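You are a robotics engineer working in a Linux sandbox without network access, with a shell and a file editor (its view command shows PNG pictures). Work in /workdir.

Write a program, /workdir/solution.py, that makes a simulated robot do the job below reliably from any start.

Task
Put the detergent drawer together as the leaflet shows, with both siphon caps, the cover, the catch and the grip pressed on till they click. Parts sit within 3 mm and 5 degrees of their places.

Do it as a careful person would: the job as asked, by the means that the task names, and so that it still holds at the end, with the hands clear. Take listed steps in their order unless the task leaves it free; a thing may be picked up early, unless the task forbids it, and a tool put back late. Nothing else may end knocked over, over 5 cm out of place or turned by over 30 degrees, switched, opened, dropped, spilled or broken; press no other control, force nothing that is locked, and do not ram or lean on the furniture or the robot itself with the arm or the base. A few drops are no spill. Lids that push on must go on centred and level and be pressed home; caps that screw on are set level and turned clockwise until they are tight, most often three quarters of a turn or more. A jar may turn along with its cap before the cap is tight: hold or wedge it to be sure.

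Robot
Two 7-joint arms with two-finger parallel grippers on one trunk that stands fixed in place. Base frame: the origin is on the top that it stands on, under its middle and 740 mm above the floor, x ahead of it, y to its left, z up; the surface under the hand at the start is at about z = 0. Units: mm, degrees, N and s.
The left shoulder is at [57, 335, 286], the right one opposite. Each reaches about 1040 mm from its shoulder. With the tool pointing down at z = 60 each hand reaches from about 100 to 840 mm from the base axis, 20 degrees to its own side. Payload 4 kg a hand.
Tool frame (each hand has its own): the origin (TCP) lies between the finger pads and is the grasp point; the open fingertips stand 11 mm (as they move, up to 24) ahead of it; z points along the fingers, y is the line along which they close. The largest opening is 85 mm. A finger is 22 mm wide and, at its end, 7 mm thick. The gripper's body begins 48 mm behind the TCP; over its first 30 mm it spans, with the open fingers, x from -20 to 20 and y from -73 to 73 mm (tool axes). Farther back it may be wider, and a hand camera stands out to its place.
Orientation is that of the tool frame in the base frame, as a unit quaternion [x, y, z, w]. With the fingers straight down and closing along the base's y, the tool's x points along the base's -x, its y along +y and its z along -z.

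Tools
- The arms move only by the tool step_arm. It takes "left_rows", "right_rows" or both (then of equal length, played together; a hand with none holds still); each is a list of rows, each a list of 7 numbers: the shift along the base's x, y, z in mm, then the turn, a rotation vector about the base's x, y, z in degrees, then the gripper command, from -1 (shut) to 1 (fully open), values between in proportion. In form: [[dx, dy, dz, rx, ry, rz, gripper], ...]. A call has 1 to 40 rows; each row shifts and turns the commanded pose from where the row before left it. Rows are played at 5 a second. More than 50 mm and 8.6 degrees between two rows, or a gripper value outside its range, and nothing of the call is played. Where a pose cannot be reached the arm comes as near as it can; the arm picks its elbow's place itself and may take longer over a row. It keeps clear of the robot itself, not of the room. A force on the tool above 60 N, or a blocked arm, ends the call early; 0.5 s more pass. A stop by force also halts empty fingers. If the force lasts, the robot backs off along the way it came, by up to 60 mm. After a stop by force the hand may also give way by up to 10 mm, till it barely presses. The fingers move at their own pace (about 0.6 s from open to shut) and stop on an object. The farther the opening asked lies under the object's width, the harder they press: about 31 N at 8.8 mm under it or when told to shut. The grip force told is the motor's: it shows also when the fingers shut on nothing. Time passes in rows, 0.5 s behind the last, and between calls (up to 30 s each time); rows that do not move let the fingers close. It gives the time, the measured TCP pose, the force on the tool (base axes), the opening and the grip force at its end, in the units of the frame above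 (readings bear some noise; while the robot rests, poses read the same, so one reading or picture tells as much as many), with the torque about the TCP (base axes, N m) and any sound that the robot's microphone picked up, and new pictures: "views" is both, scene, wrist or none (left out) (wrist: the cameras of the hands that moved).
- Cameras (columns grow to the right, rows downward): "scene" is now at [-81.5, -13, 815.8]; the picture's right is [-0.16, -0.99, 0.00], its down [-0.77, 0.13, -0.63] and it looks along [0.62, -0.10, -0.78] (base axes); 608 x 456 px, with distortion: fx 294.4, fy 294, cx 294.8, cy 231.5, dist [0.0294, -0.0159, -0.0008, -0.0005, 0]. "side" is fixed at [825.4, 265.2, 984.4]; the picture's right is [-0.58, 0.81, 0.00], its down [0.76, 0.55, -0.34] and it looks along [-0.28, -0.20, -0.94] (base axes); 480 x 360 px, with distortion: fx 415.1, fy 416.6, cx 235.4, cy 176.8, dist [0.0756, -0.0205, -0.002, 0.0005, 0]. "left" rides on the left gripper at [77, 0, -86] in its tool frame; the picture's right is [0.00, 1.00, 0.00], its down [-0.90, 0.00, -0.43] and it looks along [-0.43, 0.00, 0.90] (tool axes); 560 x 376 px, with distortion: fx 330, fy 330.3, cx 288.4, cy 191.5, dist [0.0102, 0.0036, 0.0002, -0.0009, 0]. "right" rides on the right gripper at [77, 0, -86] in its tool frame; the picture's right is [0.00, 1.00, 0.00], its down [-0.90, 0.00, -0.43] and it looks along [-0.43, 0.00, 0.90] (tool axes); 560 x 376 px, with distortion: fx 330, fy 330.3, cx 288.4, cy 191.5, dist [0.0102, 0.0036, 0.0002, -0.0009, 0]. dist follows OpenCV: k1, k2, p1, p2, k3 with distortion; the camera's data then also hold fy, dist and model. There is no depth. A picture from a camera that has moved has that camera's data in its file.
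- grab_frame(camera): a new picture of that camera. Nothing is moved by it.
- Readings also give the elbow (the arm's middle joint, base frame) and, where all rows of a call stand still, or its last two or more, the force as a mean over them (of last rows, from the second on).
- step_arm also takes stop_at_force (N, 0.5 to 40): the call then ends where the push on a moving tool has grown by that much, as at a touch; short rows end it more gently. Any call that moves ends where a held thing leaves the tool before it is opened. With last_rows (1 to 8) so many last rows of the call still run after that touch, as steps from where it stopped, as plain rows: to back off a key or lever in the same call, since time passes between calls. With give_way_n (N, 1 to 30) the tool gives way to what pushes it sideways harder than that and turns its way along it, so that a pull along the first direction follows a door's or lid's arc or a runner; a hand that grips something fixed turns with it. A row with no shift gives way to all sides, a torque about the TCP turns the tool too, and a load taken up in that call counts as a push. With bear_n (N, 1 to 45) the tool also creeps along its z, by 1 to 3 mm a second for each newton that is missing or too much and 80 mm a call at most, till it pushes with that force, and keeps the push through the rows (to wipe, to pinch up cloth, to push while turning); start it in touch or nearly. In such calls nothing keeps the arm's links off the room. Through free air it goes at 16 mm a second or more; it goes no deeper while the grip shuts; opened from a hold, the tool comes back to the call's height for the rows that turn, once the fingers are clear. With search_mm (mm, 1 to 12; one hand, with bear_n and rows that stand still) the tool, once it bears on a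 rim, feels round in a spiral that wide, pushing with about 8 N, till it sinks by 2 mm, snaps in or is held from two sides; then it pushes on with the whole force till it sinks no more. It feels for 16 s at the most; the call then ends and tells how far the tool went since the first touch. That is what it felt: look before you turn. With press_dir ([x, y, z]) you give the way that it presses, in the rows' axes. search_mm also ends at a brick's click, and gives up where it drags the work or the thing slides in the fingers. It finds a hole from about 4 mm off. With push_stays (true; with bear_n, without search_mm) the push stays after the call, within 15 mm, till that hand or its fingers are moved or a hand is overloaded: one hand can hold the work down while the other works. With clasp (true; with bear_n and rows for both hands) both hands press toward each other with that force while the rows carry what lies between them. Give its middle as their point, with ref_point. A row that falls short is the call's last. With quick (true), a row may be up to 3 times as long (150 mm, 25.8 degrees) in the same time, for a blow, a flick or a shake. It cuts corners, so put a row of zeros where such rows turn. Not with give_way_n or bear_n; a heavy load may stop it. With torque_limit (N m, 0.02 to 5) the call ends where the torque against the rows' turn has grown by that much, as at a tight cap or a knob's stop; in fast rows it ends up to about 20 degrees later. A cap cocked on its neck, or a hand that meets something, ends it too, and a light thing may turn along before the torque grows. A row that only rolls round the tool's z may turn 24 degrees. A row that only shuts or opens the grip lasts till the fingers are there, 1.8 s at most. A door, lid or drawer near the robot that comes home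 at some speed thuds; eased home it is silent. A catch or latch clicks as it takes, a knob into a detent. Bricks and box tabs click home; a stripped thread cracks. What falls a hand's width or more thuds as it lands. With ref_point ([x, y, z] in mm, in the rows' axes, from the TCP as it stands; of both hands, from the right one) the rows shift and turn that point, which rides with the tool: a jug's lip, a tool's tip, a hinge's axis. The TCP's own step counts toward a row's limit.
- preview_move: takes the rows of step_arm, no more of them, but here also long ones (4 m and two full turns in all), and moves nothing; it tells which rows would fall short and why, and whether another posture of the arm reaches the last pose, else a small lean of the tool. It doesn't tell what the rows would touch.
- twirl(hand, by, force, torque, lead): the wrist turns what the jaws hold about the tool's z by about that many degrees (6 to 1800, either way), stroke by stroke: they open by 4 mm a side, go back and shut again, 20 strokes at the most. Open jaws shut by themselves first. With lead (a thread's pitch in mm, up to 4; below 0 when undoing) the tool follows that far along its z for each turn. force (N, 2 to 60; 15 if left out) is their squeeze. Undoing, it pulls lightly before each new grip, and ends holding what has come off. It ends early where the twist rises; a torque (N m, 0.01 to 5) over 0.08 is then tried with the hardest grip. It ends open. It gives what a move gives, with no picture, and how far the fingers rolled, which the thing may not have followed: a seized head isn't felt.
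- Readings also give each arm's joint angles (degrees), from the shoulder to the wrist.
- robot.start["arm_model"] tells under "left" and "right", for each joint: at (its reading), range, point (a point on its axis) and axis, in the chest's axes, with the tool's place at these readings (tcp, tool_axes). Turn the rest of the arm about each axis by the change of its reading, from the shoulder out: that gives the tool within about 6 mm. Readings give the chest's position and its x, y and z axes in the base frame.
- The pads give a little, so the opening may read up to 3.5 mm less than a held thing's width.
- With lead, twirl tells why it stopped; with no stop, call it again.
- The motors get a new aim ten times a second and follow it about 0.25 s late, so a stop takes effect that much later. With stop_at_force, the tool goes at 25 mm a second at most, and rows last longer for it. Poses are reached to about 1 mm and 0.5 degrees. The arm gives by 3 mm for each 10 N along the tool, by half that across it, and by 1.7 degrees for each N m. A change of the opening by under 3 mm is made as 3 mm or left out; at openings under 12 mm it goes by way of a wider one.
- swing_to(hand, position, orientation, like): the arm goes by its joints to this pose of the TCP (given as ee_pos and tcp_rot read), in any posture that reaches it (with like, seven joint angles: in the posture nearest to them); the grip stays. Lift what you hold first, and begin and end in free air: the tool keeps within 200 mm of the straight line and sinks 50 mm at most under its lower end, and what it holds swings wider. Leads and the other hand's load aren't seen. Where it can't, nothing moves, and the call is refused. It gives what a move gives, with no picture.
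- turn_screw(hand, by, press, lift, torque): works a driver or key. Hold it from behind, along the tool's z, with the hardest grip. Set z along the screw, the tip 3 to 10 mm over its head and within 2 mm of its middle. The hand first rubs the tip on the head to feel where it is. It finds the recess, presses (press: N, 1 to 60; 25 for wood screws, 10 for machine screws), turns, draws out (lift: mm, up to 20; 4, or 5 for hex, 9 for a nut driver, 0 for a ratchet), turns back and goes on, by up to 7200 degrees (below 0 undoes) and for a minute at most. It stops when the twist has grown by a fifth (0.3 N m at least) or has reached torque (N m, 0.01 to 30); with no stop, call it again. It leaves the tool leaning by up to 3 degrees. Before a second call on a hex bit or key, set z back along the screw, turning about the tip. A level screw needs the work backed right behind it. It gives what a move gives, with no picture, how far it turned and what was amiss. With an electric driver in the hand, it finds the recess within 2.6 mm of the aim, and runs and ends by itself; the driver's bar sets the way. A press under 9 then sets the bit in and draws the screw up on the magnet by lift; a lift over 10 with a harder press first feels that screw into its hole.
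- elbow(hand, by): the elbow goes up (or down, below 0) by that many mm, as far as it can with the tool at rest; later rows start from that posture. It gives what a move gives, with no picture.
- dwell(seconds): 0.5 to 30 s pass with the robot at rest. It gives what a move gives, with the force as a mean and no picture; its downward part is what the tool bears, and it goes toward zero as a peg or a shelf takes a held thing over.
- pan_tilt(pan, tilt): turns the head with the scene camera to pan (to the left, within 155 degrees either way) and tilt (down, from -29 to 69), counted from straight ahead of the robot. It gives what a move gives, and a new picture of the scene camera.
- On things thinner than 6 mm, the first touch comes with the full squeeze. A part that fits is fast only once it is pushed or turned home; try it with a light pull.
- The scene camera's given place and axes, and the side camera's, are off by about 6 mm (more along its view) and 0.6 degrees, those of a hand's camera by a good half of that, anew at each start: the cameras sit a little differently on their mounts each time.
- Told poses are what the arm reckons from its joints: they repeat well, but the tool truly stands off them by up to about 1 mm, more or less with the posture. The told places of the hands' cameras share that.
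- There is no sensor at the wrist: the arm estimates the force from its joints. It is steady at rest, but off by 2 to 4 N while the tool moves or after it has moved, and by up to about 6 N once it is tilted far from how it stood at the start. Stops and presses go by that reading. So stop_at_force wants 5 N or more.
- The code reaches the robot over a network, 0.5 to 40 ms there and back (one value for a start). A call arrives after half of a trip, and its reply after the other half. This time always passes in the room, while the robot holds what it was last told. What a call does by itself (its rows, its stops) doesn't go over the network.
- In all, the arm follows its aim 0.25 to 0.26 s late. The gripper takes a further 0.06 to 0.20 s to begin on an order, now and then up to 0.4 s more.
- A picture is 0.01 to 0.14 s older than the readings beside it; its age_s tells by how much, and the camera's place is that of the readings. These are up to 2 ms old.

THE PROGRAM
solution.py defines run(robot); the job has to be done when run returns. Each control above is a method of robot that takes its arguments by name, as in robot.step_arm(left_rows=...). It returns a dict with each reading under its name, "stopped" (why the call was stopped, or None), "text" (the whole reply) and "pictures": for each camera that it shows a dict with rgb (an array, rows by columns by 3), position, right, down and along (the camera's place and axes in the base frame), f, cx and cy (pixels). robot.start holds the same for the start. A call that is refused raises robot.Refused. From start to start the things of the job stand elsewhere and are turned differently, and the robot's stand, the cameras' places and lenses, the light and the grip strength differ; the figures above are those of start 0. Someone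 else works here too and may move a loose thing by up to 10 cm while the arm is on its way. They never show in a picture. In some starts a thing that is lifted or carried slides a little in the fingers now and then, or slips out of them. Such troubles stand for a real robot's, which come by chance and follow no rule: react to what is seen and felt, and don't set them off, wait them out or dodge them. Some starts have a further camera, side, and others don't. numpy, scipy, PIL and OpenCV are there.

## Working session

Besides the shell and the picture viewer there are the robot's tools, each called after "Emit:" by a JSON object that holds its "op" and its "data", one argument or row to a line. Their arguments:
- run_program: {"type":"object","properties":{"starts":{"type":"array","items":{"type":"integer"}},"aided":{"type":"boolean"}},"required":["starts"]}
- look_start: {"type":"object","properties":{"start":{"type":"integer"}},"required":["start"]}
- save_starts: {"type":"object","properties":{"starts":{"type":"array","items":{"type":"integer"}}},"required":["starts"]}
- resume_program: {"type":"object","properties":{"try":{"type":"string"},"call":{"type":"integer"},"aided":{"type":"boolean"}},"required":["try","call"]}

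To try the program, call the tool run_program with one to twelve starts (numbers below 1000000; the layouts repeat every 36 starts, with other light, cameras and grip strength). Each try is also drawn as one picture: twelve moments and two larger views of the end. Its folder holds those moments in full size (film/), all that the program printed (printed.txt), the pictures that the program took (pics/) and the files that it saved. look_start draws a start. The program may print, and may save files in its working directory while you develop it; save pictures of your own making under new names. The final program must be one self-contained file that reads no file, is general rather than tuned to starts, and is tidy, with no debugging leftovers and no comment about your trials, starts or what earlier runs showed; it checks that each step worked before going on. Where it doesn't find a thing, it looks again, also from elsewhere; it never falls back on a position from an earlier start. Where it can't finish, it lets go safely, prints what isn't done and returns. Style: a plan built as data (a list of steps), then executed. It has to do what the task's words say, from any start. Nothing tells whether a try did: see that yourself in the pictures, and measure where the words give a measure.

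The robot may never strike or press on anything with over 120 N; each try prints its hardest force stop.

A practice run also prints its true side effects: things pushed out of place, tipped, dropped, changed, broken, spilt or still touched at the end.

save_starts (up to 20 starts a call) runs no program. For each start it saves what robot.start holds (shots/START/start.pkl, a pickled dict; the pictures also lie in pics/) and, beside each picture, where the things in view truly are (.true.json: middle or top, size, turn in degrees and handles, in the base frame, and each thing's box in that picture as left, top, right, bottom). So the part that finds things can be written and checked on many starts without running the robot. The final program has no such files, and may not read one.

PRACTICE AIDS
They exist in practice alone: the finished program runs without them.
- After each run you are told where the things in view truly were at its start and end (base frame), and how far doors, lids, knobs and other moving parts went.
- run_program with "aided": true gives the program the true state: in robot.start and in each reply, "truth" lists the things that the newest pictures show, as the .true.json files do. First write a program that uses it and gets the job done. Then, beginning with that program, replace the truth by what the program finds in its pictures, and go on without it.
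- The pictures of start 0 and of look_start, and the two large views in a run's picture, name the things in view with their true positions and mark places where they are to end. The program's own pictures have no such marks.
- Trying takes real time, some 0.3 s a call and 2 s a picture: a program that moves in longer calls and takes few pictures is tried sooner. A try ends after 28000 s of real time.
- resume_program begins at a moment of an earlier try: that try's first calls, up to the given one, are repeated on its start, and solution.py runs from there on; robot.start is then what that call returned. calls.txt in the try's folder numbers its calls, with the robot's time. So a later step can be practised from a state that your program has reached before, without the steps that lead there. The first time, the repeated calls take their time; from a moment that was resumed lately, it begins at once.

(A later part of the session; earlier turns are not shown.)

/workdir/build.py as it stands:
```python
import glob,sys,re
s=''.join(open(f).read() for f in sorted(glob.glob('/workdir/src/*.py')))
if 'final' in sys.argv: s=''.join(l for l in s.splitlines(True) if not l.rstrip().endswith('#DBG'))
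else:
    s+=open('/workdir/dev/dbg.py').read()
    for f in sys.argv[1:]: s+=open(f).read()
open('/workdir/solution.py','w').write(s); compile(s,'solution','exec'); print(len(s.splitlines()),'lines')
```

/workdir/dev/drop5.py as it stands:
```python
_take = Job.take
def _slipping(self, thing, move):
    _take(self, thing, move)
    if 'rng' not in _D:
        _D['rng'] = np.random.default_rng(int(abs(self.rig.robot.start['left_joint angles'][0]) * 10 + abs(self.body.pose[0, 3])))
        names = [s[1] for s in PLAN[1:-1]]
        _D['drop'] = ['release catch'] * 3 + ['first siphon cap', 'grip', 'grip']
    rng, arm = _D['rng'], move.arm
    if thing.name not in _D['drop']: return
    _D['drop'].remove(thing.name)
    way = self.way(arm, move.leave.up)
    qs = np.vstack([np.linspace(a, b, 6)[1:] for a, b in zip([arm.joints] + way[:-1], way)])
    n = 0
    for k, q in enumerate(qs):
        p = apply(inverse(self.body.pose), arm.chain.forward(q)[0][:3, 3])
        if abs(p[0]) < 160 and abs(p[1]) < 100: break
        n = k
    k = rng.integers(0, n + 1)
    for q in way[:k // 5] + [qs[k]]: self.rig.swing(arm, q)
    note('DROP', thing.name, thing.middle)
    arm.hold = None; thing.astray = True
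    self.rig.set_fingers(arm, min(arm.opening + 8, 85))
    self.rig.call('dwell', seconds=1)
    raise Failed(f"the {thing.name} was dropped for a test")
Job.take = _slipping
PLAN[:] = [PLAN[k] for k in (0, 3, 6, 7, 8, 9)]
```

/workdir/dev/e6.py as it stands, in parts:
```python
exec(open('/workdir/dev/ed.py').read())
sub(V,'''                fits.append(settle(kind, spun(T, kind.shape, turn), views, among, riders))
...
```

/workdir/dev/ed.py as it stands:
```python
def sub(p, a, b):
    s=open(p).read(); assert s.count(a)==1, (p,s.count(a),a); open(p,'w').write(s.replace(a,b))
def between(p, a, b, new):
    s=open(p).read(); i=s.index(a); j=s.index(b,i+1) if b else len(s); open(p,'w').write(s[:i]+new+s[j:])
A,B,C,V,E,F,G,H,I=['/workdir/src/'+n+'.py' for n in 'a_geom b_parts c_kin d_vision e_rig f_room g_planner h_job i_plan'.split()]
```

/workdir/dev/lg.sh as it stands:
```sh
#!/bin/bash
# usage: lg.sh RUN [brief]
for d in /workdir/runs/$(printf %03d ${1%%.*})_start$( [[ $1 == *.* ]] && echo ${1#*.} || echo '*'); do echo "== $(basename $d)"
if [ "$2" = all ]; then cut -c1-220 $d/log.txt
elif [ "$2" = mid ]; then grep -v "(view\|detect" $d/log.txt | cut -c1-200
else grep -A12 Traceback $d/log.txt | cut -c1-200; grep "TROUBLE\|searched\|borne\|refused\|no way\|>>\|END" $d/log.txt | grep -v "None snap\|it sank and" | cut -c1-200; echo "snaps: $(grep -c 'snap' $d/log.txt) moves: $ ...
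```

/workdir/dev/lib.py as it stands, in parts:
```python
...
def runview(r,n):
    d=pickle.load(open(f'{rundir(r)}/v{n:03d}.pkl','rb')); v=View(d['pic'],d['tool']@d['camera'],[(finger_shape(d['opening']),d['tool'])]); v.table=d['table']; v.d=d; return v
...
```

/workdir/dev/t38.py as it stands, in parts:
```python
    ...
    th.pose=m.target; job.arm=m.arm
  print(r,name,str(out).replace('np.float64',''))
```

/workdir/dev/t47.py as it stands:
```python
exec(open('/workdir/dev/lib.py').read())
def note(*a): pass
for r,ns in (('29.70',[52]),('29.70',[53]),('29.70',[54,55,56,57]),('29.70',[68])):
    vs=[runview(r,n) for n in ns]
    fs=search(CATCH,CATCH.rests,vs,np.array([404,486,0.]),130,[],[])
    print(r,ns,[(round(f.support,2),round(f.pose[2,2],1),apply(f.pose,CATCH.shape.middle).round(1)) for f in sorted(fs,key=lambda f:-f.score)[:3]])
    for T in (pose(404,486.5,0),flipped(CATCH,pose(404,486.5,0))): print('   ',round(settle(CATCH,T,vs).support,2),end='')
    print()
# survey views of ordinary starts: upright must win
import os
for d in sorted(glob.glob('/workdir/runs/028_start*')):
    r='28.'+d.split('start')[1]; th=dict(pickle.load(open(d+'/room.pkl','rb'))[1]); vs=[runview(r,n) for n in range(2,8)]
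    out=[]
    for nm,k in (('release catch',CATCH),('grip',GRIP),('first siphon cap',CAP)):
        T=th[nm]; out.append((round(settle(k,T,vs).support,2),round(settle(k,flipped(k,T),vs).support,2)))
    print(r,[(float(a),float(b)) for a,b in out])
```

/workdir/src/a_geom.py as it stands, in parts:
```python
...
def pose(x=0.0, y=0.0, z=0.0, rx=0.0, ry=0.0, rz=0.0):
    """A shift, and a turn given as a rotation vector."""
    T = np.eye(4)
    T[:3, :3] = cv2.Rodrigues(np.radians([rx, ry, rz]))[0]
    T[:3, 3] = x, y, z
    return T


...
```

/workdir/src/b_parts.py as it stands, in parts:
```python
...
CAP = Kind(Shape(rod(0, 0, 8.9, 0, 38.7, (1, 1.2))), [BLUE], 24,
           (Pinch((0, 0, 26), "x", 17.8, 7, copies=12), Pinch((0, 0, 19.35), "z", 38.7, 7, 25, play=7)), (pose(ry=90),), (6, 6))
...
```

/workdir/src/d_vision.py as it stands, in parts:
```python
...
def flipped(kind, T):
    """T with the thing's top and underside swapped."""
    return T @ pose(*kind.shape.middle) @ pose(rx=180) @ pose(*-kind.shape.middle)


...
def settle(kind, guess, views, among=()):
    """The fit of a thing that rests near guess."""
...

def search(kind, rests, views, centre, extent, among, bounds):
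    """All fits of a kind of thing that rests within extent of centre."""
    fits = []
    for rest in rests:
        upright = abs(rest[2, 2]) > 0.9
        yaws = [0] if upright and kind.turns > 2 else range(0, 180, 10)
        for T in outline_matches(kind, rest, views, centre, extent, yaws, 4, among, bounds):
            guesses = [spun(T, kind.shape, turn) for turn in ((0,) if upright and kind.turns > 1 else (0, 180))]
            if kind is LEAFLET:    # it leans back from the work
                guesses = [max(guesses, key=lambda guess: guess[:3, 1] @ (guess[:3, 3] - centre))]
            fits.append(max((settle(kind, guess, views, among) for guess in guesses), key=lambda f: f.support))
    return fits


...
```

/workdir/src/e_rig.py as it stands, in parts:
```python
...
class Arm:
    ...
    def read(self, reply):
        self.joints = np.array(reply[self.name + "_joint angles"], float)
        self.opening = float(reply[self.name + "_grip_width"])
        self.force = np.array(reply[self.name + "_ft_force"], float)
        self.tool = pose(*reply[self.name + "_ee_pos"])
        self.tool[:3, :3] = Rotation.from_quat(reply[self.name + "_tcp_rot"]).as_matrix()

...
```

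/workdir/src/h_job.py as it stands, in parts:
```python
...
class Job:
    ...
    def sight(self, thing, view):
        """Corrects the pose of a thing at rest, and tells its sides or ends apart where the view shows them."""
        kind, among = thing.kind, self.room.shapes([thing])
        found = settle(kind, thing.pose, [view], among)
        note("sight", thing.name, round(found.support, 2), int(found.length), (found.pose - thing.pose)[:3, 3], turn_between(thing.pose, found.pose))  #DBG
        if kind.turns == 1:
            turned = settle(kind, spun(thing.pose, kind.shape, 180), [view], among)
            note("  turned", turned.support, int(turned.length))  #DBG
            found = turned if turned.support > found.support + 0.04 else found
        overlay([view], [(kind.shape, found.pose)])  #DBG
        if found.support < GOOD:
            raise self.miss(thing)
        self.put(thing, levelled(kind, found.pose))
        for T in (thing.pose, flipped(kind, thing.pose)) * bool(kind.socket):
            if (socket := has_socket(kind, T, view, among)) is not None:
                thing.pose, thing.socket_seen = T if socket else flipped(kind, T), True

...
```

```bash
cd /workdir && python - <<'E'
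exec(open('/workdir/dev/ed.py').read())
sub(V,'''            fits.append(max((settle(kind, guess, views, among) for guess in guesses), key=lambda f: f.support))
''','''            guesses += [flipped(kind, T)] * bool(upright and kind.socket)
            fits.append(max((settle(kind, guess, views, among) for guess in guesses), key=lambda f: f.support - 0.1 * (f.pose[2, 2] < -0.7)))
''')
sub(H,'''            found = turned if turned.support > found.support + 0.04 else found
''','''            found = turned if turned.support > found.support + 0.04 else found
        elif kind.socket and not thing.socket_seen and found.support < 0.7:
            turned = settle(kind, flipped(kind, thing.pose), [view], among)
            note("  flipped", turned.support, int(turned.length))  #DBG
            found = turned if turned.support > found.support + 0.1 else found
''')
E
python dev/t47.py | sed 's/np.float64//g' | cut -c1-200
cat > dev/t54.py <<'E'
exec(open('/workdir/dev/lib.py').read())
def note(*a): pass
import re
out=[]
for d in sorted(glob.glob('/workdir/runs/02[6-9]_start*')+glob.glob('/workdir/runs/030_start*')):
    r=f"{int(d.split('/')[-1][:3])}.{d.split('start')[1]}"; L=open(d+'/log.txt').read().split('\n')
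    for i,l in enumerate(L):
        if m:=re.search(r'sight (\w+ siphon cap) (\S+)',l):
            v=runview(r,int(re.search(r'view (\d+)',' '.join(L[i:i+3]))[1]))
            for t in v.d['truth'] or []:
                if 'siphon' in t['name'] and (t['tilt']<3 or t['tilt']>177) and abs(t['centre'][2]-19.5)<2:
                    T=pose(*t['centre'][:2],0); T=flipped(CAP,T) if t['tilt']>90 else T
                    out.append((r,t['tilt'],m[2],round(float(settle(CAP,T,[v]).support),2),round(float(settle(CAP,flipped(CAP,T),[v]).support),2)))
print(out)
E
python dev/t54.py
```

```text
29.70 [52] [((0.91), (-1.0), array([404.4, 486.4,   9.5])), ((0.91), (-1.0), array([404.4, 486.4,   9.5])), ((0.91), (-1.0), array([404.4, 486.4,   9.5]))]
    0.6    0.91
29.70 [53] [((0.91), (-1.0), array([403.8, 486.1,   9.7])), ((0.91), (-1.0), array([403.8, 486.1,   9.7])), ((0.91), (-1.0), array([403.8, 486.1,   9.7]))]
    0.45    0.91
29.70 [54, 55, 56, 57] [((0.95), (-1.0), array([404. , 485.8,   9.6])), ((0.45), (-0.0), array([405. , 485.1,  11.9])), ((0.43), (0.0), array([404.7, 486.6,  11.9]))]
    0.57    0.95
29.70 [68] [((0.97), (-1.0), array([403.7, 485.9,   9.7])), ((0.97), (-1.0), array([403.7, 485.9,   9.7])), ((0.97), (-1.0), array([403.7, 485.9,   9.7]))]
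    0.45    0.97
28.43 [(0.83, 0.84), (0.8, 0.8), (0.92, 0.91)]
28.53 [(0.87, 0.8), (0.97, 0.97), (0.96, 0.93)]
28.54 [(0.83, 0.81), (0.79, 0.79), (0.95, 0.94)]
28.56 [(0.89, 0.75), (0.91, 0.91), (0.97, 0.96)]
28.57 [(0.86, 0.72), (0.8, 0.81), (0.91, 0.91)]
28.58 [(0.86, 0.85), (0.83, 0.83), (0.92, 0.91)]
28.59 [(0.8, 0.85), (0.83, 0.83), (0.96, 0.96)]
28.61 [(0.8, 0.84), (0.8, 0.8), (0.91, 0.9)]
28.63 [(0.82, 0.83), (0.82, 0.83), (0.92, 0.92)]
28.64 [(0.88, 0.78), (0.94, 0.94), (0.95, 0.94)]
28.65 [(0.92, 0.8), (0.89, 0.89), (0.97, 0.95)]
28.66 [(0.84, 0.81), (0.86, 0.86), (0.97, 0.92)]
[('26.37', 0, '0.81', 0.82, 0.89), ('26.40', 0, '0.89', 0.91, 0.96), ('26.55', 0, '0.93', 0.91, 0.95), ('27.41', 0, '0.84', 0.83, 0.94), ('27.42', 0, '0.64', 0.71, 0.62), ('27.45', 0, '0.93', 0.93, 0.91), ('27.46', 0, '0.84', 0.88, 0.85), ('27.47', 0, '0.87', 0.85, 0.86), ('27.47', 0, '0.74', 0.75, 0.74), ('27.48', 0, '0.79', 0.79, 0.79), ('27.48', 0, '0.86', 0.85, 0.96), ('27.51', 0, '0.77', 0.78, 0.81), ('28.53', 0, '0.83', 0.86, 0.85), ('28.54', 0, '0.85', 0.84, 0.94), ('28.54', 0, '0.9', 0.89, 0.94), ('28.57', 0, '0.86', 0.78, 0.9), ('28.58', 0, '0.62', 0.68, 0.61), ('28.58', 0, '0.74', 0.81, 0.8), ('28.61', 0, '0.86', 0.87, 0.98), ('28.61', 0, '0.73', 0.73, 0.84), ('28.64', 0, '0.72', 0.8, 0.68), ('28.65', 0, '0.76', 0.82, 0.84), ('28.66', 0, '0.74', 0.75, 0.7), ('29.69', 0, '0.86', 0.85, 0.92), ('29.70', 0, '0.72', 0.79, 0.65), ('29.71', 0, '0.86', 0.87, 0.95), ('30.68', 0, '0.92', 0.83, 0.91), ('30.71', 0, '0.8', 0.81, 0.75)]
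```

```bash
cd /workdir && python - <<'E'
exec(open('/workdir/dev/ed.py').read())
sub(V,'''            guesses += [flipped(kind, T)] * bool(upright and kind.socket)
            fits.append(max((settle(kind, guess, views, among) for guess in guesses), key=lambda f: f.support - 0.1 * (f.pose[2, 2] < -0.7)))
''','''            fits.append(max((settle_either_way(kind, guess, views, among) for guess in guesses), key=lambda f: f.support))
''')
sub(V,'''def search(kind, rests''','''def settle_either_way(kind, guess, views, among):
    """As settle, but a part with a socket that fits poorly is also tried the other way up."""
    found = settle(kind, guess, views, among)
    other = settle(kind, flipped(kind, guess), views, among) if kind.socket and found.support < 0.7 else found
    return other if other.support > found.support + 0.1 else found


def search(kind, rests''')
sub(H,'''        elif kind.socket and not thing.socket_seen and found.support < 0.7:
            turned = settle(kind, flipped(kind, thing.pose), [view], among)
            note("  flipped", turned.support, int(turned.length))  #DBG
            found = turned if turned.support > found.support + 0.1 else found
''','')
sub(H,'''        found = settle(kind, thing.pose, [view], among)
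        note("sight"''','''        found = (settle if thing.socket_seen else settle_either_way)(kind, thing.pose, [view], among)
        note("sight"''')
E
python dev/t47.py | sed 's/np.float64//g' | cut -c1-200 | head -8; sed -i 's/    way = self.way(arm, move.leave.up)/    way = self.way(arm, move.leave.up)\n    if not way: return/' dev/drop5.py; python build.py; rm -rf bak/src_12; cp -r src bak/src_12
```

```text
29.70 [52] [((0.91), (-1.0), array([404.4, 486.4,   9.5])), ((0.91), (-1.0), array([404.4, 486.4,   9.5])), ((0.91), (-1.0), array([404.4, 486.4,   9.5]))]
    0.6    0.91
29.70 [53] [((0.91), (-1.0), array([403.8, 486.1,   9.7])), ((0.91), (-1.0), array([403.8, 486.1,   9.7])), ((0.91), (-1.0), array([403.8, 486.1,   9.7]))]
    0.45    0.91
29.70 [54, 55, 56, 57] [((0.95), (-1.0), array([404. , 485.8,   9.6])), ((0.45), (-0.0), array([405. , 485.1,  11.9])), ((0.43), (0.0), array([404.7, 486.6,  11.9]))]
    0.57    0.95
29.70 [68] [((0.97), (-1.0), array([403.7, 485.9,   9.7])), ((0.97), (-1.0), array([403.7, 485.9,   9.7])), ((0.97), (-1.0), array([403.7, 485.9,   9.7]))]
    0.45    0.97
2052 lines
```

Emit:
{"op": "run_program", "data": {
  "starts": [72,73,74,75,76,77,78,79,80,81,82,83],
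  "aided": true
}}

```text
start 72: the program ran to its end; ended at 666 s after 356 calls; force stops 0; side effects: none; picture: runs/031_start72/film.png
truly, at the start (base frame, mm): detergent drawer body middle [510.0, 105.0, 26.0], turned -97.0 degrees; liquid flap middle [700.0, -2.0, 38.0], turned -168.0 degrees; powder comb middle [749.0, 8.0, 38.0], turned -168.0 degrees; drawer front panel middle [274.0, 81.0, 40.0], turned 164.0 degrees; siphon cap middle [657.0, 190.0, 9.0], turned -102.0 degrees; siphon cap middle [857.0, -26.0, 9.0], turned 92.0 degrees; softener cover middle [624.0, -134.0, 13.0], turned 126.0 degrees; release catch middle [346.0, -134.0, 10.0], turned -19.0 degrees; drawer grip middle [371.0, 73.0, 8.0], turned -24.0 degrees; detergent drawer leaflet middle [455.0, -337.0, 133.0], turned 173.0 degrees; slotted drying stand middle [725.0, 3.0, 9.0], turned -168.0 degrees
truly, at the end (base frame, mm): detergent drawer body middle [515.0, 104.0, 26.0], turned -98.0 degrees; liquid flap middle [479.0, 67.0, 37.0], turned -98.0 degrees; powder comb middle [494.0, 181.0, 37.0], turned -98.0 degrees; drawer front panel middle [499.0, -23.0, 41.0], turned -98.0 degrees; siphon cap middle [551.0, 135.0, 24.0], turned 97.0 degrees; siphon cap middle [559.0, 191.0, 24.0], turned 65.0 degrees; softener cover middle [555.0, 163.0, 58.0], turned 82.0 degrees; release catch middle [539.0, 44.0, 50.0], turned -26.0 degrees; drawer grip middle [498.0, -28.0, 79.0], turned -98.0 degrees

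start 73: the program ran to its end; ended at 688 s after 361 calls; force stops 0; side effects: none; picture: runs/031_start73/film.png
truly, at the start (base frame, mm): detergent drawer body middle [272.0, 536.0, 26.0], turned 35.0 degrees; liquid flap middle [433.0, 485.0, 38.0], turned -148.0 degrees; powder comb middle [475.0, 512.0, 38.0], turned -148.0 degrees; drawer front panel middle [161.0, 182.0, 40.0], turned -61.0 degrees; siphon cap middle [545.0, 431.0, 9.0], turned -56.0 degrees; siphon cap middle [430.0, 321.0, 9.0], turned -21.0 degrees; softener cover middle [269.0, 331.0, 13.0], turned -126.0 degrees; release catch middle [611.0, 461.0, 10.0], turned 150.0 degrees; drawer grip middle [265.0, 155.0, 8.0], turned 138.0 degrees; slotted drying stand middle [454.0, 498.0, 9.0], turned -148.0 degrees; medium bamboo cane middle [576.0, 647.0, 17.0], turned -135.0 degrees; detergent drawer leaflet middle [538.0, 147.0, 133.0], turned -145.0 degrees; thick bamboo cane middle [607.0, 678.0, 19.0], turned -135.0 degrees; thin bamboo cane middle [638.0, 709.0, 16.0], turned -135.0 degrees; cane rest middle [654.0, 725.0, 7.0], turned -135.0 degrees; thin bamboo cane middle [669.0, 741.0, 16.0], turned -135.0 degrees
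truly, at the end (base frame, mm): detergent drawer body middle [271.0, 542.0, 26.0], turned 37.0 degrees; liquid flap middle [323.0, 542.0, 37.0], turned -143.0 degrees; powder comb middle [231.0, 471.0, 37.0], turned -143.0 degrees; drawer front panel middle [372.0, 620.0, 41.0], turned 37.0 degrees; siphon cap middle [178.0, 511.0, 24.0], turned 22.0 degrees; siphon cap middle [223.0, 545.0, 24.0], turned -112.0 degrees; softener cover middle [201.0, 528.0, 58.0], turned -143.0 degrees; release catch middle [296.0, 601.0, 50.0], turned -147.0 degrees; drawer grip middle [375.0, 622.0, 79.0], turned -142.0 degrees

start 74: the program ran to its end; ended at 681 s after 350 calls; force stops 0; side effects: none; picture: runs/031_start74/film.png
truly, at the start (base frame, mm): detergent drawer body middle [393.0, 114.0, 26.0], turned 0.0 degrees; liquid flap middle [699.0, 53.0, 38.0], turned -166.0 degrees; powder comb middle [748.0, 65.0, 38.0], turned -166.0 degrees; drawer front panel middle [143.0, -51.0, 40.0], turned 7.0 degrees; siphon cap middle [648.0, -106.0, 9.0], turned -25.0 degrees; siphon cap middle [357.0, -156.0, 9.0], turned 104.0 degrees; softener cover middle [504.0, -119.0, 13.0], turned 124.0 degrees; release catch middle [166.0, 87.0, 10.0], turned 70.0 degrees; drawer grip middle [260.0, -38.0, 8.0], turned 137.0 degrees; detergent drawer leaflet middle [429.0, -341.0, 133.0], turned 171.0 degrees; slotted drying stand middle [723.0, 59.0, 9.0], turned -166.0 degrees
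truly, at the end (base frame, mm): detergent drawer body middle [389.0, 117.0, 26.0], turned 0.0 degrees; liquid flap middle [430.0, 86.0, 37.0], turned -180.0 degrees; powder comb middle [315.0, 86.0, 37.0], turned -180.0 degrees; drawer front panel middle [517.0, 117.0, 41.0], turned 0.0 degrees; siphon cap middle [297.0, 148.0, 24.0], turned 164.0 degrees; siphon cap middle [353.0, 148.0, 24.0], turned 0.0 degrees; softener cover middle [325.0, 148.0, 58.0], turned -180.0 degrees; release catch middle [445.0, 149.0, 50.0], turned 70.0 degrees; drawer grip middle [521.0, 117.0, 79.0], turned -180.0 degrees

start 75: the program ran to its end; ended at 788 s after 411 calls; force stops 0; side effects: none; picture: runs/031_start75/film.png
truly, at the start (base frame, mm): detergent drawer body middle [392.0, 358.0, 26.0], turned -134.0 degrees; liquid flap middle [574.0, 427.0, 38.0], turned -127.0 degrees; powder comb middle [604.0, 466.0, 38.0], turned -127.0 degrees; drawer front panel middle [176.0, 412.0, 40.0], turned 69.0 degrees; siphon cap middle [599.0, 286.0, 9.0], turned -151.0 degrees; siphon cap middle [679.0, 500.0, 9.0], turned -169.0 degrees; softener cover middle [489.0, 240.0, 13.0], turned -163.0 degrees; release catch middle [273.0, 165.0, 10.0], turned 17.0 degrees; drawer grip middle [379.0, 122.0, 8.0], turned -134.0 degrees; slotted drying stand middle [589.0, 447.0, 9.0], turned -127.0 degrees; detergent drawer leaflet middle [685.0, 141.0, 133.0], turned -124.0 degrees; medium bamboo cane middle [682.0, 612.0, 17.0], turned -135.0 degrees
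truly, at the end (base frame, mm): detergent drawer body middle [389.0, 359.0, 26.0], turned -133.0 degrees; liquid flap middle [339.0, 350.0, 37.0], turned -133.0 degrees; powder comb middle [417.0, 435.0, 37.0], turned -133.0 degrees; drawer front panel middle [302.0, 265.0, 41.0], turned -133.0 degrees; siphon cap middle [475.0, 405.0, 24.0], turned 156.0 degrees; siphon cap middle [437.0, 364.0, 24.0], turned 122.0 degrees; softener cover middle [456.0, 385.0, 58.0], turned -133.0 degrees; release catch middle [375.0, 296.0, 50.0], turned 48.0 degrees; drawer grip middle [299.0, 262.0, 79.0], turned -133.0 degrees

start 76: the program ran to its end; ended at 561 s after 308 calls; force stops 0; side effects: none; picture: runs/031_start76/film.png
truly, at the start (base frame, mm): detergent drawer body middle [515.0, 134.0, 26.0], turned -98.0 degrees; liquid flap middle [656.0, 73.0, 38.0], turned -164.0 degrees; powder comb middle [704.0, 87.0, 38.0], turned -164.0 degrees; drawer front panel middle [329.0, 110.0, 40.0], turned -13.0 degrees; siphon cap middle [682.0, -92.0, 9.0], turned 161.0 degrees; siphon cap middle [385.0, -70.0, 9.0], turned 94.0 degrees; softener cover middle [553.0, -93.0, 13.0], turned 144.0 degrees; release catch middle [233.0, -69.0, 10.0], turned 118.0 degrees; drawer grip middle [199.0, -167.0, 8.0], turned -124.0 degrees; detergent drawer leaflet middle [556.0, -326.0, 133.0], turned -170.0 degrees; slotted drying stand middle [680.0, 80.0, 9.0], turned -164.0 degrees
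truly, at the end (base frame, mm): detergent drawer body middle [516.0, 132.0, 26.0], turned -97.0 degrees; liquid flap middle [479.0, 95.0, 37.0], turned -97.0 degrees; powder comb middle [494.0, 209.0, 37.0], turned -97.0 degrees; drawer front panel middle [499.0, 5.0, 41.0], turned -97.0 degrees; siphon cap middle [551.0, 164.0, 24.0], turned -128.0 degrees; siphon cap middle [559.0, 219.0, 24.0], turned 157.0 degrees; softener cover middle [555.0, 191.0, 58.0], turned -97.0 degrees; release catch middle [540.0, 72.0, 50.0], turned 111.0 degrees; drawer grip middle [499.0, 0.0, 79.0], turned -97.0 degrees

start 77: the program ran to its end; ended at 556 s after 156 calls; force stops 0; side effects: none; picture: runs/031_start77/film.png
truly, at the start (base frame, mm): detergent drawer body middle [612.0, 157.0, 26.0], turned 84.0 degrees; liquid flap middle [781.0, -44.0, 38.0], turned 178.0 degrees; powder comb middle [831.0, -46.0, 38.0], turned 178.0 degrees; drawer front panel middle [319.0, 25.0, 40.0], turned -90.0 degrees; siphon cap middle [611.0, -145.0, 9.0], turned 56.0 degrees; siphon cap middle [715.0, -145.0, 9.0], turned 102.0 degrees; softener cover middle [619.0, -67.0, 13.0], turned 175.0 degrees; release catch middle [364.0, -132.0, 10.0], turned -169.0 degrees; drawer grip middle [370.0, -55.0, 8.0], turned -153.0 degrees; detergent drawer leaflet middle [533.0, -307.0, 133.0], turned 180.0 degrees; slotted drying stand middle [806.0, -45.0, 9.0], turned 178.0 degrees
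truly, at the end (base frame, mm): detergent drawer body middle [612.0, 157.0, 26.0], turned 84.0 degrees; liquid flap middle [782.0, -44.0, 38.0], turned 178.0 degrees; powder comb middle [797.0, 48.0, 2.0], turned 82.0 degrees; drawer front panel middle [319.0, 25.0, 40.0], turned -90.0 degrees; siphon cap middle [611.0, -145.0, 9.0], turned 56.0 degrees; siphon cap middle [715.0, -145.0, 9.0], turned 102.0 degrees; softener cover middle [619.0, -67.0, 13.0], turned 175.0 degrees; release catch middle [364.0, -132.0, 10.0], turned -169.0 degrees; drawer grip middle [370.0, -55.0, 8.0], turned -153.0 degrees
Stopped, as the powder comb cannot be gripped as it lies.  Not fitted: powder comb, liquid flap, first siphon cap, second siphon cap, softener cover, release catch, front panel, grip.

start 78: the program ran to its end; ended at 660 s after 351 calls; force stops 0; side effects: none; picture: runs/031_start78/film.png
truly, at the start (base frame, mm): detergent drawer body middle [501.0, 164.0, 26.0], turned 46.0 degrees; liquid flap middle [720.0, 25.0, 38.0], turned 175.0 degrees; powder comb middle [770.0, 20.0, 38.0], turned 175.0 degrees; drawer front panel middle [232.0, 159.0, 40.0], turned 88.0 degrees; siphon cap middle [748.0, -157.0, 9.0], turned -95.0 degrees; siphon cap middle [664.0, -93.0, 9.0], turned -73.0 degrees; softener cover middle [530.0, -57.0, 13.0], turned -155.0 degrees; release catch middle [278.0, -5.0, 10.0], turned -27.0 degrees; drawer grip middle [312.0, 61.0, 8.0], turned 86.0 degrees; detergent drawer leaflet middle [417.0, -275.0, 133.0], turned 167.0 degrees; slotted drying stand middle [745.0, 23.0, 9.0], turned 175.0 degrees
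truly, at the end (base frame, mm): detergent drawer body middle [507.0, 167.0, 26.0], turned 47.0 degrees; liquid flap middle [558.0, 176.0, 37.0], turned -133.0 degrees; powder comb middle [479.0, 91.0, 37.0], turned -133.0 degrees; drawer front panel middle [594.0, 261.0, 41.0], turned 47.0 degrees; siphon cap middle [459.0, 161.0, 24.0], turned -34.0 degrees; siphon cap middle [421.0, 120.0, 24.0], turned -117.0 degrees; softener cover middle [440.0, 141.0, 58.0], turned -133.0 degrees; release catch middle [522.0, 229.0, 50.0], turned 94.0 degrees; drawer grip middle [597.0, 264.0, 79.0], turned 47.0 degrees

start 79: the program ran to its end; ended at 684 s after 349 calls; force stops 0; side effects: none; picture: runs/031_start79/film.png
truly, at the start (base frame, mm): detergent drawer body middle [578.0, 123.0, 26.0], turned 95.0 degrees; liquid flap middle [715.0, 37.0, 38.0], turned -170.0 degrees; powder comb middle [764.0, 45.0, 38.0], turned -170.0 degrees; drawer front panel middle [276.0, 56.0, 40.0], turned 10.0 degrees; siphon cap middle [530.0, -59.0, 9.0], turned 111.0 degrees; siphon cap middle [821.0, -69.0, 9.0], turned 22.0 degrees; softener cover middle [629.0, -85.0, 13.0], turned 177.0 degrees; release catch middle [731.0, -127.0, 10.0], turned -32.0 degrees; drawer grip middle [406.0, -43.0, 8.0], turned 128.0 degrees; detergent drawer leaflet middle [523.0, -334.0, 133.0], turned 172.0 degrees; slotted drying stand middle [739.0, 41.0, 9.0], turned -170.0 degrees
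truly, at the end (base frame, mm): detergent drawer body middle [582.0, 122.0, 26.0], turned 96.0 degrees; liquid flap middle [610.0, 166.0, 37.0], turned -84.0 degrees; powder comb middle [621.0, 51.0, 37.0], turned -84.0 degrees; drawer front panel middle [570.0, 249.0, 41.0], turned 96.0 degrees; siphon cap middle [560.0, 27.0, 24.0], turned 111.0 degrees; siphon cap middle [555.0, 83.0, 24.0], turned -67.0 degrees; softener cover middle [557.0, 55.0, 58.0], turned -84.0 degrees; release catch middle [546.0, 174.0, 50.0], turned -13.0 degrees; drawer grip middle [570.0, 253.0, 79.0], turned 96.0 degrees

start 80: the program ran to its end; ended at 552 s after 307 calls; force stops 0; side effects: none; picture: runs/031_start80/film.png
truly, at the start (base frame, mm): detergent drawer body middle [509.0, 131.0, 26.0], turned 167.0 degrees; liquid flap middle [697.0, 92.0, 38.0], turned -171.0 degrees; powder comb middle [746.0, 100.0, 38.0], turned -171.0 degrees; drawer front panel middle [245.0, 184.0, 40.0], turned -122.0 degrees; siphon cap middle [814.0, 10.0, 9.0], turned 82.0 degrees; siphon cap middle [550.0, -62.0, 9.0], turned -180.0 degrees; softener cover middle [238.0, -84.0, 13.0], turned -15.0 degrees; release catch middle [604.0, -45.0, 10.0], turned -10.0 degrees; drawer grip middle [429.0, -35.0, 8.0], turned 114.0 degrees; detergent drawer leaflet middle [519.0, -293.0, 133.0], turned -172.0 degrees; slotted drying stand middle [722.0, 96.0, 9.0], turned -171.0 degrees
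truly, at the end (base frame, mm): detergent drawer body middle [511.0, 130.0, 26.0], turned 167.0 degrees; liquid flap middle [478.0, 170.0, 37.0], turned 167.0 degrees; powder comb middle [590.0, 145.0, 37.0], turned 167.0 degrees; drawer front panel middle [387.0, 158.0, 41.0], turned 167.0 degrees; siphon cap middle [540.0, 92.0, 24.0], turned -106.0 degrees; siphon cap middle [595.0, 79.0, 24.0], turned 75.0 degrees; softener cover middle [567.0, 86.0, 58.0], turned -13.0 degrees; release catch middle [450.0, 112.0, 50.0], turned -128.0 degrees; drawer grip middle [383.0, 159.0, 79.0], turned 167.0 degrees

start 81: the program ran to its end; ended at 708 s after 373 calls; force stops 0; side effects: none; picture: runs/031_start81/film.png
truly, at the start (base frame, mm): detergent drawer body middle [224.0, 527.0, 26.0], turned 180.0 degrees; liquid flap middle [525.0, 583.0, 38.0], turned -154.0 degrees; powder comb middle [569.0, 605.0, 38.0], turned -154.0 degrees; drawer front panel middle [294.0, 219.0, 40.0], turned 177.0 degrees; siphon cap middle [530.0, 456.0, 9.0], turned -178.0 degrees; siphon cap middle [647.0, 436.0, 9.0], turned -145.0 degrees; softener cover middle [441.0, 398.0, 13.0], turned 135.0 degrees; release catch middle [446.0, 620.0, 10.0], turned 104.0 degrees; drawer grip middle [367.0, 324.0, 8.0], turned 48.0 degrees; slotted drying stand middle [547.0, 594.0, 9.0], turned -154.0 degrees; detergent drawer leaflet middle [522.0, 161.0, 133.0], turned -136.0 degrees; medium bamboo cane middle [612.0, 682.0, 17.0], turned -135.0 degrees; thick bamboo cane middle [643.0, 713.0, 19.0], turned -135.0 degrees; thin bamboo cane middle [674.0, 745.0, 16.0], turned -135.0 degrees; cane rest middle [689.0, 760.0, 7.0], turned -135.0 degrees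; thin bamboo cane middle [705.0, 776.0, 16.0], turned -135.0 degrees
truly, at the end (base frame, mm): detergent drawer body middle [224.0, 528.0, 26.0], turned 179.0 degrees; liquid flap middle [184.0, 560.0, 37.0], turned 179.0 degrees; powder comb middle [299.0, 558.0, 37.0], turned 180.0 degrees; drawer front panel middle [97.0, 529.0, 41.0], turned 179.0 degrees; siphon cap middle [316.0, 495.0, 24.0], turned 74.0 degrees; siphon cap middle [260.0, 496.0, 24.0], turned -17.0 degrees; softener cover middle [288.0, 496.0, 58.0], turned 179.0 degrees; release catch middle [168.0, 497.0, 50.0], turned 179.0 degrees; drawer grip middle [93.0, 529.0, 79.0], turned 179.0 degrees

start 82: the program ran to its end; ended at 714 s after 370 calls; force stops 0; side effects: none; picture: runs/031_start82/film.png
truly, at the start (base frame, mm): detergent drawer body middle [432.0, 160.0, 26.0], turned 11.0 degrees; liquid flap middle [660.0, 11.0, 38.0], turned -161.0 degrees; powder comb middle [708.0, 27.0, 38.0], turned -161.0 degrees; drawer front panel middle [258.0, -20.0, 40.0], turned 9.0 degrees; siphon cap middle [537.0, -48.0, 9.0], turned -174.0 degrees; siphon cap middle [534.0, 32.0, 9.0], turned 103.0 degrees; softener cover middle [419.0, -21.0, 13.0], turned -164.0 degrees; release catch middle [602.0, 207.0, 10.0], turned -4.0 degrees; drawer grip middle [130.0, 16.0, 8.0], turned 35.0 degrees; detergent drawer leaflet middle [470.0, -293.0, 133.0], turned -176.0 degrees; slotted drying stand middle [684.0, 19.0, 9.0], turned -161.0 degrees
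truly, at the end (base frame, mm): detergent drawer body middle [435.0, 162.0, 26.0], turned 11.0 degrees; liquid flap middle [481.0, 139.0, 37.0], turned -169.0 degrees; powder comb middle [368.0, 117.0, 37.0], turned -169.0 degrees; drawer front panel middle [561.0, 187.0, 41.0], turned 11.0 degrees; siphon cap middle [339.0, 175.0, 24.0], turned 170.0 degrees; siphon cap middle [394.0, 186.0, 24.0], turned -156.0 degrees; softener cover middle [366.0, 181.0, 58.0], turned -169.0 degrees; release catch middle [484.0, 204.0, 50.0], turned -8.0 degrees; drawer grip middle [565.0, 188.0, 79.0], turned 12.0 degrees

start 83: the program ran to its end; ended at 687 s after 364 calls; force stops 0; side effects: none; picture: runs/031_start83/film.png
truly, at the start (base frame, mm): detergent drawer body middle [417.0, 113.0, 26.0], turned 101.0 degrees; liquid flap middle [689.0, 63.0, 38.0], turned 163.0 degrees; powder comb middle [737.0, 48.0, 38.0], turned 163.0 degrees; drawer front panel middle [223.0, 225.0, 40.0], turned -140.0 degrees; siphon cap middle [304.0, -118.0, 9.0], turned 18.0 degrees; siphon cap middle [501.0, -92.0, 9.0], turned -87.0 degrees; softener cover middle [577.0, 97.0, 13.0], turned -80.0 degrees; release catch middle [452.0, -96.0, 10.0], turned -146.0 degrees; drawer grip middle [218.0, -62.0, 8.0], turned 78.0 degrees; detergent drawer leaflet middle [441.0, -290.0, 133.0], turned 170.0 degrees; slotted drying stand middle [713.0, 55.0, 9.0], turned 163.0 degrees
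truly, at the end (base frame, mm): detergent drawer body middle [416.0, 109.0, 26.0], turned 101.0 degrees; liquid flap middle [439.0, 155.0, 37.0], turned 101.0 degrees; powder comb middle [461.0, 42.0, 37.0], turned 101.0 degrees; drawer front panel middle [392.0, 234.0, 41.0], turned 101.0 degrees; siphon cap middle [392.0, 67.0, 24.0], turned -131.0 degrees; siphon cap middle [402.0, 12.0, 24.0], turned 26.0 degrees; softener cover middle [397.0, 40.0, 58.0], turned -79.0 degrees; release catch middle [375.0, 158.0, 50.0], turned -50.0 degrees; drawer grip middle [392.0, 238.0, 79.0], turned 101.0 degrees
```

```bash
cd /workdir && dev/lg.sh 31.77 mid | cut -c1-180 | head -70; dev/lg.sh 31 | cut -c1-130 | grep -v "force on the tool changed" | grep -v "^\[.*END" | awk '/start77/{s=1} /start78/{s=0} !s' | head -70
```

```text
== 031_start77
[24 68s] sight body 0.96 2997 [-0.08 -0.03  0.44] [ 0.01  0.05 -0.02]
[24 68s]   turned 0.73 2975
[24 68s] MOVE powder comb right 22 23 28 42 False True [634.97  80.27   2.62]
[32 93s] sight powder comb 0.89 367 [1.02 0.26 0.03] [-0.31  0.24 -0.79]
[36 98s] gripped 28.2 28 [-0.96  0.26 -0.02] [ 1.6 -0.3  0. ]
[40 101s]    TRUE 10 powder comb tool [-1.1   0.51 -2.36] world [0.13 0.52 2.6 ] tilt 0 0 down [0.38 0.   0.92]
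[40 101s] refused [ 23.8  69.6  -1.8  19.7  12.5  70.8 151.3] [24.28 60.77 -0.99 32.44  3.04 67.97 80.84]
[41 103s]   >> swing_to stopped (right hand): the held thing left the tool; the commanded pose is now the measured one None
[41 103s] TROUBLE the powder comb has left the fingers
[49 118s] TROUBLE the powder comb cannot be gripped as it lies
[52 145s] measure 0.87 0.78 354 [1.54 0.08 3.25] [-0.65  0.44  0.47] 1.87
[56 155s] measure 0.91 0.77 568 [-1.26  0.22 -1.7 ] [ 0.64 -0.32 -0.38] 0.17
[59 164s] measure 0.91 0.9 1385 [ 0.23  0.98 -0.26] [ 0.18 -0.09 -0.14] -0.08
[64 178s] measure 1.0 0.92 359 [-1.55 -1.68 -2.89] [-0.16  0.21  0.07] -2.97
[64 178s] tumbled [(0.86, 667, array([797.,  49.,   2.]), 87), (0.87, 685, array([797.,  49.,   1.]), 89), (0.87, 687, array([797.,  49.,   1.]), 89)]
[64 178s]    TRUE powder comb [797.0, 48.0, 2.0] 90 82.0
[64 178s] TROUBLE the powder comb cannot be gripped as it lies
[67 212s] measure 0.95 0.87 405 [1.5  1.14 2.27] [ 0.23  0.13 -0.09] -0.7
[70 217s] measure 0.95 0.8 985 [-0.56 -0.56 -3.63] [-0.23 -0.36  0.05] -4.33
[74 228s] measure 0.99 0.85 372 [0.55 1.09 3.26] [ 0.19  0.37 -0.03] -1.06
[78 233s] measure 1.0 0.8 216 [1.01 0.23 2.14] [-0.13  0.23  0.21] 1.08
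[78 233s] tumbled [(0.86, 640, array([797.,  48.,   0.]), 89), (0.87, 633, array([797.,  48.,   0.]), 89), (0.87, 634, array([797.,  48.,   0.]), 89)]
[78 233s]    TRUE powder comb [797.0, 48.0, 2.0] 90 82.0
[78 233s] TROUBLE the powder comb cannot be gripped as it lies
[81 266s] measure 1.0 0.87 270 [-0.76 -0.77 -1.72] [-0.07 -0.13 -0.03] -2.78
[85 275s] measure 0.95 0.81 1015 [-0.11 -0.89 -0.85] [-0.17 -0.27  0.04] -1.91
[89 285s] measure 0.97 0.86 405 [0.26 0.7  1.27] [ 0.18  0.31 -0.05] -0.64
[93 290s] measure 1.0 0.8 229 [-0.23 -0.5  -0.34] [-0.16  0.07  0.16] -0.98
[93 290s] tumbled [(0.87, 646, array([797.,  48.,   0.]), 89), (0.87, 647, array([797.,  48.,   0.]), 89), (0.87, 646, array([797.,  48.,   0.]), 89)]
[93 290s]    TRUE powder comb [797.0, 48.0, 2.0] 90 82.0
[93 290s] TROUBLE the powder comb cannot be gripped as it lies
[96 323s] measure 1.0 0.88 269 [ 1.13 -0.27  2.81] [-0.    0.27  0.11] 2.17
[100 332s] measure 0.94 0.79 1008 [-0.46 -0.64 -1.43] [-0.14 -0.31  0.07] -2.07
[104 342s] measure 0.99 0.84 390 [0.26 0.6  1.32] [ 0.22  0.27 -0.14] -0.76
[108 348s] measure 1.0 0.8 235 [ 0.06 -0.23 -0.09] [-0.24  0.12  0.23] -0.84
[108 348s] tumbled [(0.87, 647, array([797.,  48.,  -0.]), 89), (0.87, 647, array([797.,  48.,  -0.]), 89), (0.88, 651, array([797.,  48.,  -0.]), 89)]
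[108 348s]    TRUE powder comb [797.0, 48.0, 2.0] 90 82.0
[108 348s] TROUBLE the powder comb cannot be gripped as it lies
[111 381s] measure 0.98 0.83 270 [-0.73 -0.23 -1.95] [-0.08 -0.13  0.04] -2.7
[115 390s] measure 0.94 0.79 993 [-0.2  -0.75 -1.41] [-0.28 -0.29  0.14] -2.17
[119 400s] measure 0.98 0.87 389 [0.67 0.81 1.68] [ 0.27  0.27 -0.13] -0.49
[123 406s] measure 1.0 0.8 245 [-0.68 -0.33 -0.5 ] [-0.29  0.12  0.25] -0.99
[123 406s] tumbled [(0.88, 630, array([797.,  48.,   0.]), 90), (0.87, 639, array([797.,  49.,  -0.]), 89), (0.87, 638, array([797.,  49.,  -0.]), 89)]
[123 406s]    TRUE powder comb [797.0, 48.0, 2.0] 90 82.0
[123 406s] TROUBLE the powder comb cannot be gripped as it lies
[126 439s] measure 1.0 0.88 269 [ 0.76 -0.09  2.74] [-0.09  0.35  0.14] 2.25
[130 448s] measure 0.94 0.8 998 [-0.66 -0.75 -1.25] [-0.3  -0.25  0.12] -1.74
[134 458s] measure 0.99 0.81 367 [0.39 1.03 1.02] [ 0.28  0.22 -0.07] -0.72
[138 463s] measure 1.0 0.8 221 [ 0.9  -0.15  1.66] [-0.18  0.35  0.21] 0.93
[138 463s] tumbled [(0.87, 636, array([797.,  48.,   0.]), 89), (0.87, 634, array([797.,  48.,   0.]), 89), (0.87, 615, array([797.,  48.,   0.]), 90)]
[138 463s]    TRUE powder comb [797.0, 48.0, 2.0] 90 82.0
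[138 463s] TROUBLE the powder comb cannot be gripped as it lies
[141 496s] measure 0.99 0.84 267 [ 0.04 -0.8   0.28] [-0.11  0.12  0.04] -0.44
[145 505s] measure 0.95 0.82 1006 [ 0.12 -0.84  0.26] [-0.14 -0.17  0.06] -0.46
[149 514s] measure 1.0 0.84 369 [-0.44  1.21 -0.53] [ 0.28  0.14 -0.18] -1.0
[153 519s] measure 1.0 0.8 234 [-0.29 -1.04 -0.01] [-0.38  0.17  0.26] -1.0
[153 519s] tumbled [(0.87, 640, array([797.,  48.,   1.]), 90), (0.85, 590, array([797.,  48.,   1.]), 91), (0.87, 615, array([797.,  48.,   0.]), 90)]
[153 519s]    TRUE powder comb [797.0, 48.0, 2.0] 90 82.0
[153 519s] TROUBLE the powder comb cannot be gripped as it lies
[155 556s] END cpu 329.58 pics 41
== 031_start72
[149 310s] searched [ 0.94 -0.7   2.19] [-0.2  1.4  6.4] 0
snaps: 5 moves: 11
== 031_start73
[158 330s]   >> swing_to stopped (left hand): the held thing left the tool; the commanded pose is now the measured one None
[158 330s] TROUBLE the second siphon cap has left the fingers
[218 457s] searched [0.62 0.86 1.4 ] [ 0.2 -0.4 10.5] 1
[329 634s] searched [ 1.45 -0.25 -2.29] [2.1 0.9 2.4] 4
snaps: 5 moves: 11
== 031_start74
[34 89s]   >> step_arm stopped in row 3 (left hand): the held thing left the tool; the commanded pose is now the measured one None
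[34 89s] TROUBLE the powder comb has left the fingers
[47 108s] TROUBLE the powder comb is not where it was
[169 358s] searched [-0.56  0.26  1.3 ] [-0.7 -0.2  8.6] 0
[284 567s] searched [ 0.31 -0.27  1.11] [ 0.6 -2.2  9.8] 3
snaps: 5 moves: 11
== 031_start75
[2 25s] no way [-32.1  -0.5  12.9  52.6   0.  101.8  90. ] [ 77.27  -9.77   0.   109.12  -7.57 104.98 162.42]
[2 25s] no way [-32.1  -0.5  12.9  52.6   0.  101.8  90. ] [ 62.72  -9.87   0.   110.16 -16.87  96.34  98.27]
[2 25s] no way [-32.1  -0.5  12.9  52.6   0.  101.8  90. ] [167.3  -38.71  20.   117.02  18.94  91.12 -45.58]
[224 450s] searched [ 0.9  -0.95  1.42] [ 2.8 -0.1  9.5] 3
[270 531s]   >> step_arm stopped in row 3 (right hand): the held thing left the tool; the commanded pose is now the measured one N
[270 531s] TROUBLE the front panel has left the fingers
[286 564s]   >> step_arm stopped in row 3 (right hand): the held thing left the tool; the commanded pose is now the measured one N
[286 564s] TROUBLE the front panel has left the fingers
[406 774s] searched [-0.19  0.66 -0.44] [-0.2  0.1  0.3] 5
snaps: 5 moves: 13
== 031_start76
[308 561s] no way [-11.5   0.4 -10.6  51.5   0.2 102.2 -89.9] [ -1.   0.  -0.  52.  -0. 102. -90.]
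[308 561s] no way [-11.5   0.4 -10.6  51.5   0.2 102.2 -89.9] [ -1.   0.  -0.  52.  -0. 102. -90.]
[308 561s] no way [-11.5   0.4 -10.6  51.5   0.2 102.2 -89.9] [ -1.   0.  -0.  52.  -0. 102. -90.]
[308 561s] no way [-11.5   0.4 -10.6  51.5   0.2 102.2 -89.9] [ -1.   0.  -0.  52.  -0. 102. -90.]
[308 561s] no way [-11.5   0.4 -10.6  51.5   0.2 102.2 -89.9] [ -1.   0.  -0.  52.  -0. 102. -90.]
[308 561s] no way [-11.5   0.4 -10.6  51.5   0.2 102.2 -89.9] [ -1.   0.  -0.  52.  -0. 102. -90.]
[308 561s] no way [-11.5   0.4 -10.6  51.5   0.2 102.2 -89.9] [ -1.   0.  -0.  52.  -0. 102. -90.]
[308 561s] no way [-11.5   0.4 -10.6  51.5   0.2 102.2 -89.9] [ -1.   0.  -0.  52.  -0. 102. -90.]
[308 561s] no way [-11.5   0.4 -10.6  51.5   0.2 102.2 -89.9] [ -1.   0.  -0.  52.  -0. 102. -90.]
snaps: 5 moves: 9
== 031_start78
[272 518s] searched [-0.25 -0.22  1.32] [ 1.2 -1.   8.4] 3
snaps: 5 moves: 10
== 031_start79
[206 433s] searched [ 0.92 -0.5   1.56] [-3.   0.1  2.1] 1
[277 554s] searched [0.96 0.47 1.95] [-0.4 -0.5 -0.5] 3
[324 644s] TROUBLE the grip is not where it was
snaps: 5 moves: 11
== 031_start80
[111 226s] searched [-0.27 -0.3   1.96] [-2.  -1.   1.4] 0
snaps: 5 moves: 9
== 031_start81
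snaps: 5 moves: 11
== 031_start82
[94 201s] TROUBLE the first siphon cap was not gripped
snaps: 5 moves: 11
== 031_start83
[87 185s] TROUBLE the first siphon cap is not where it was
[210 413s] borne [ 0.22  0.29 14.94] [0.  2.2 7.7] 1
[336 640s]   >> swing_to stopped (right hand): the held thing left the tool; the commanded pose is now the measured one None
[336 640s] TROUBLE the grip has left the fingers
snaps: 5 moves: 12
```

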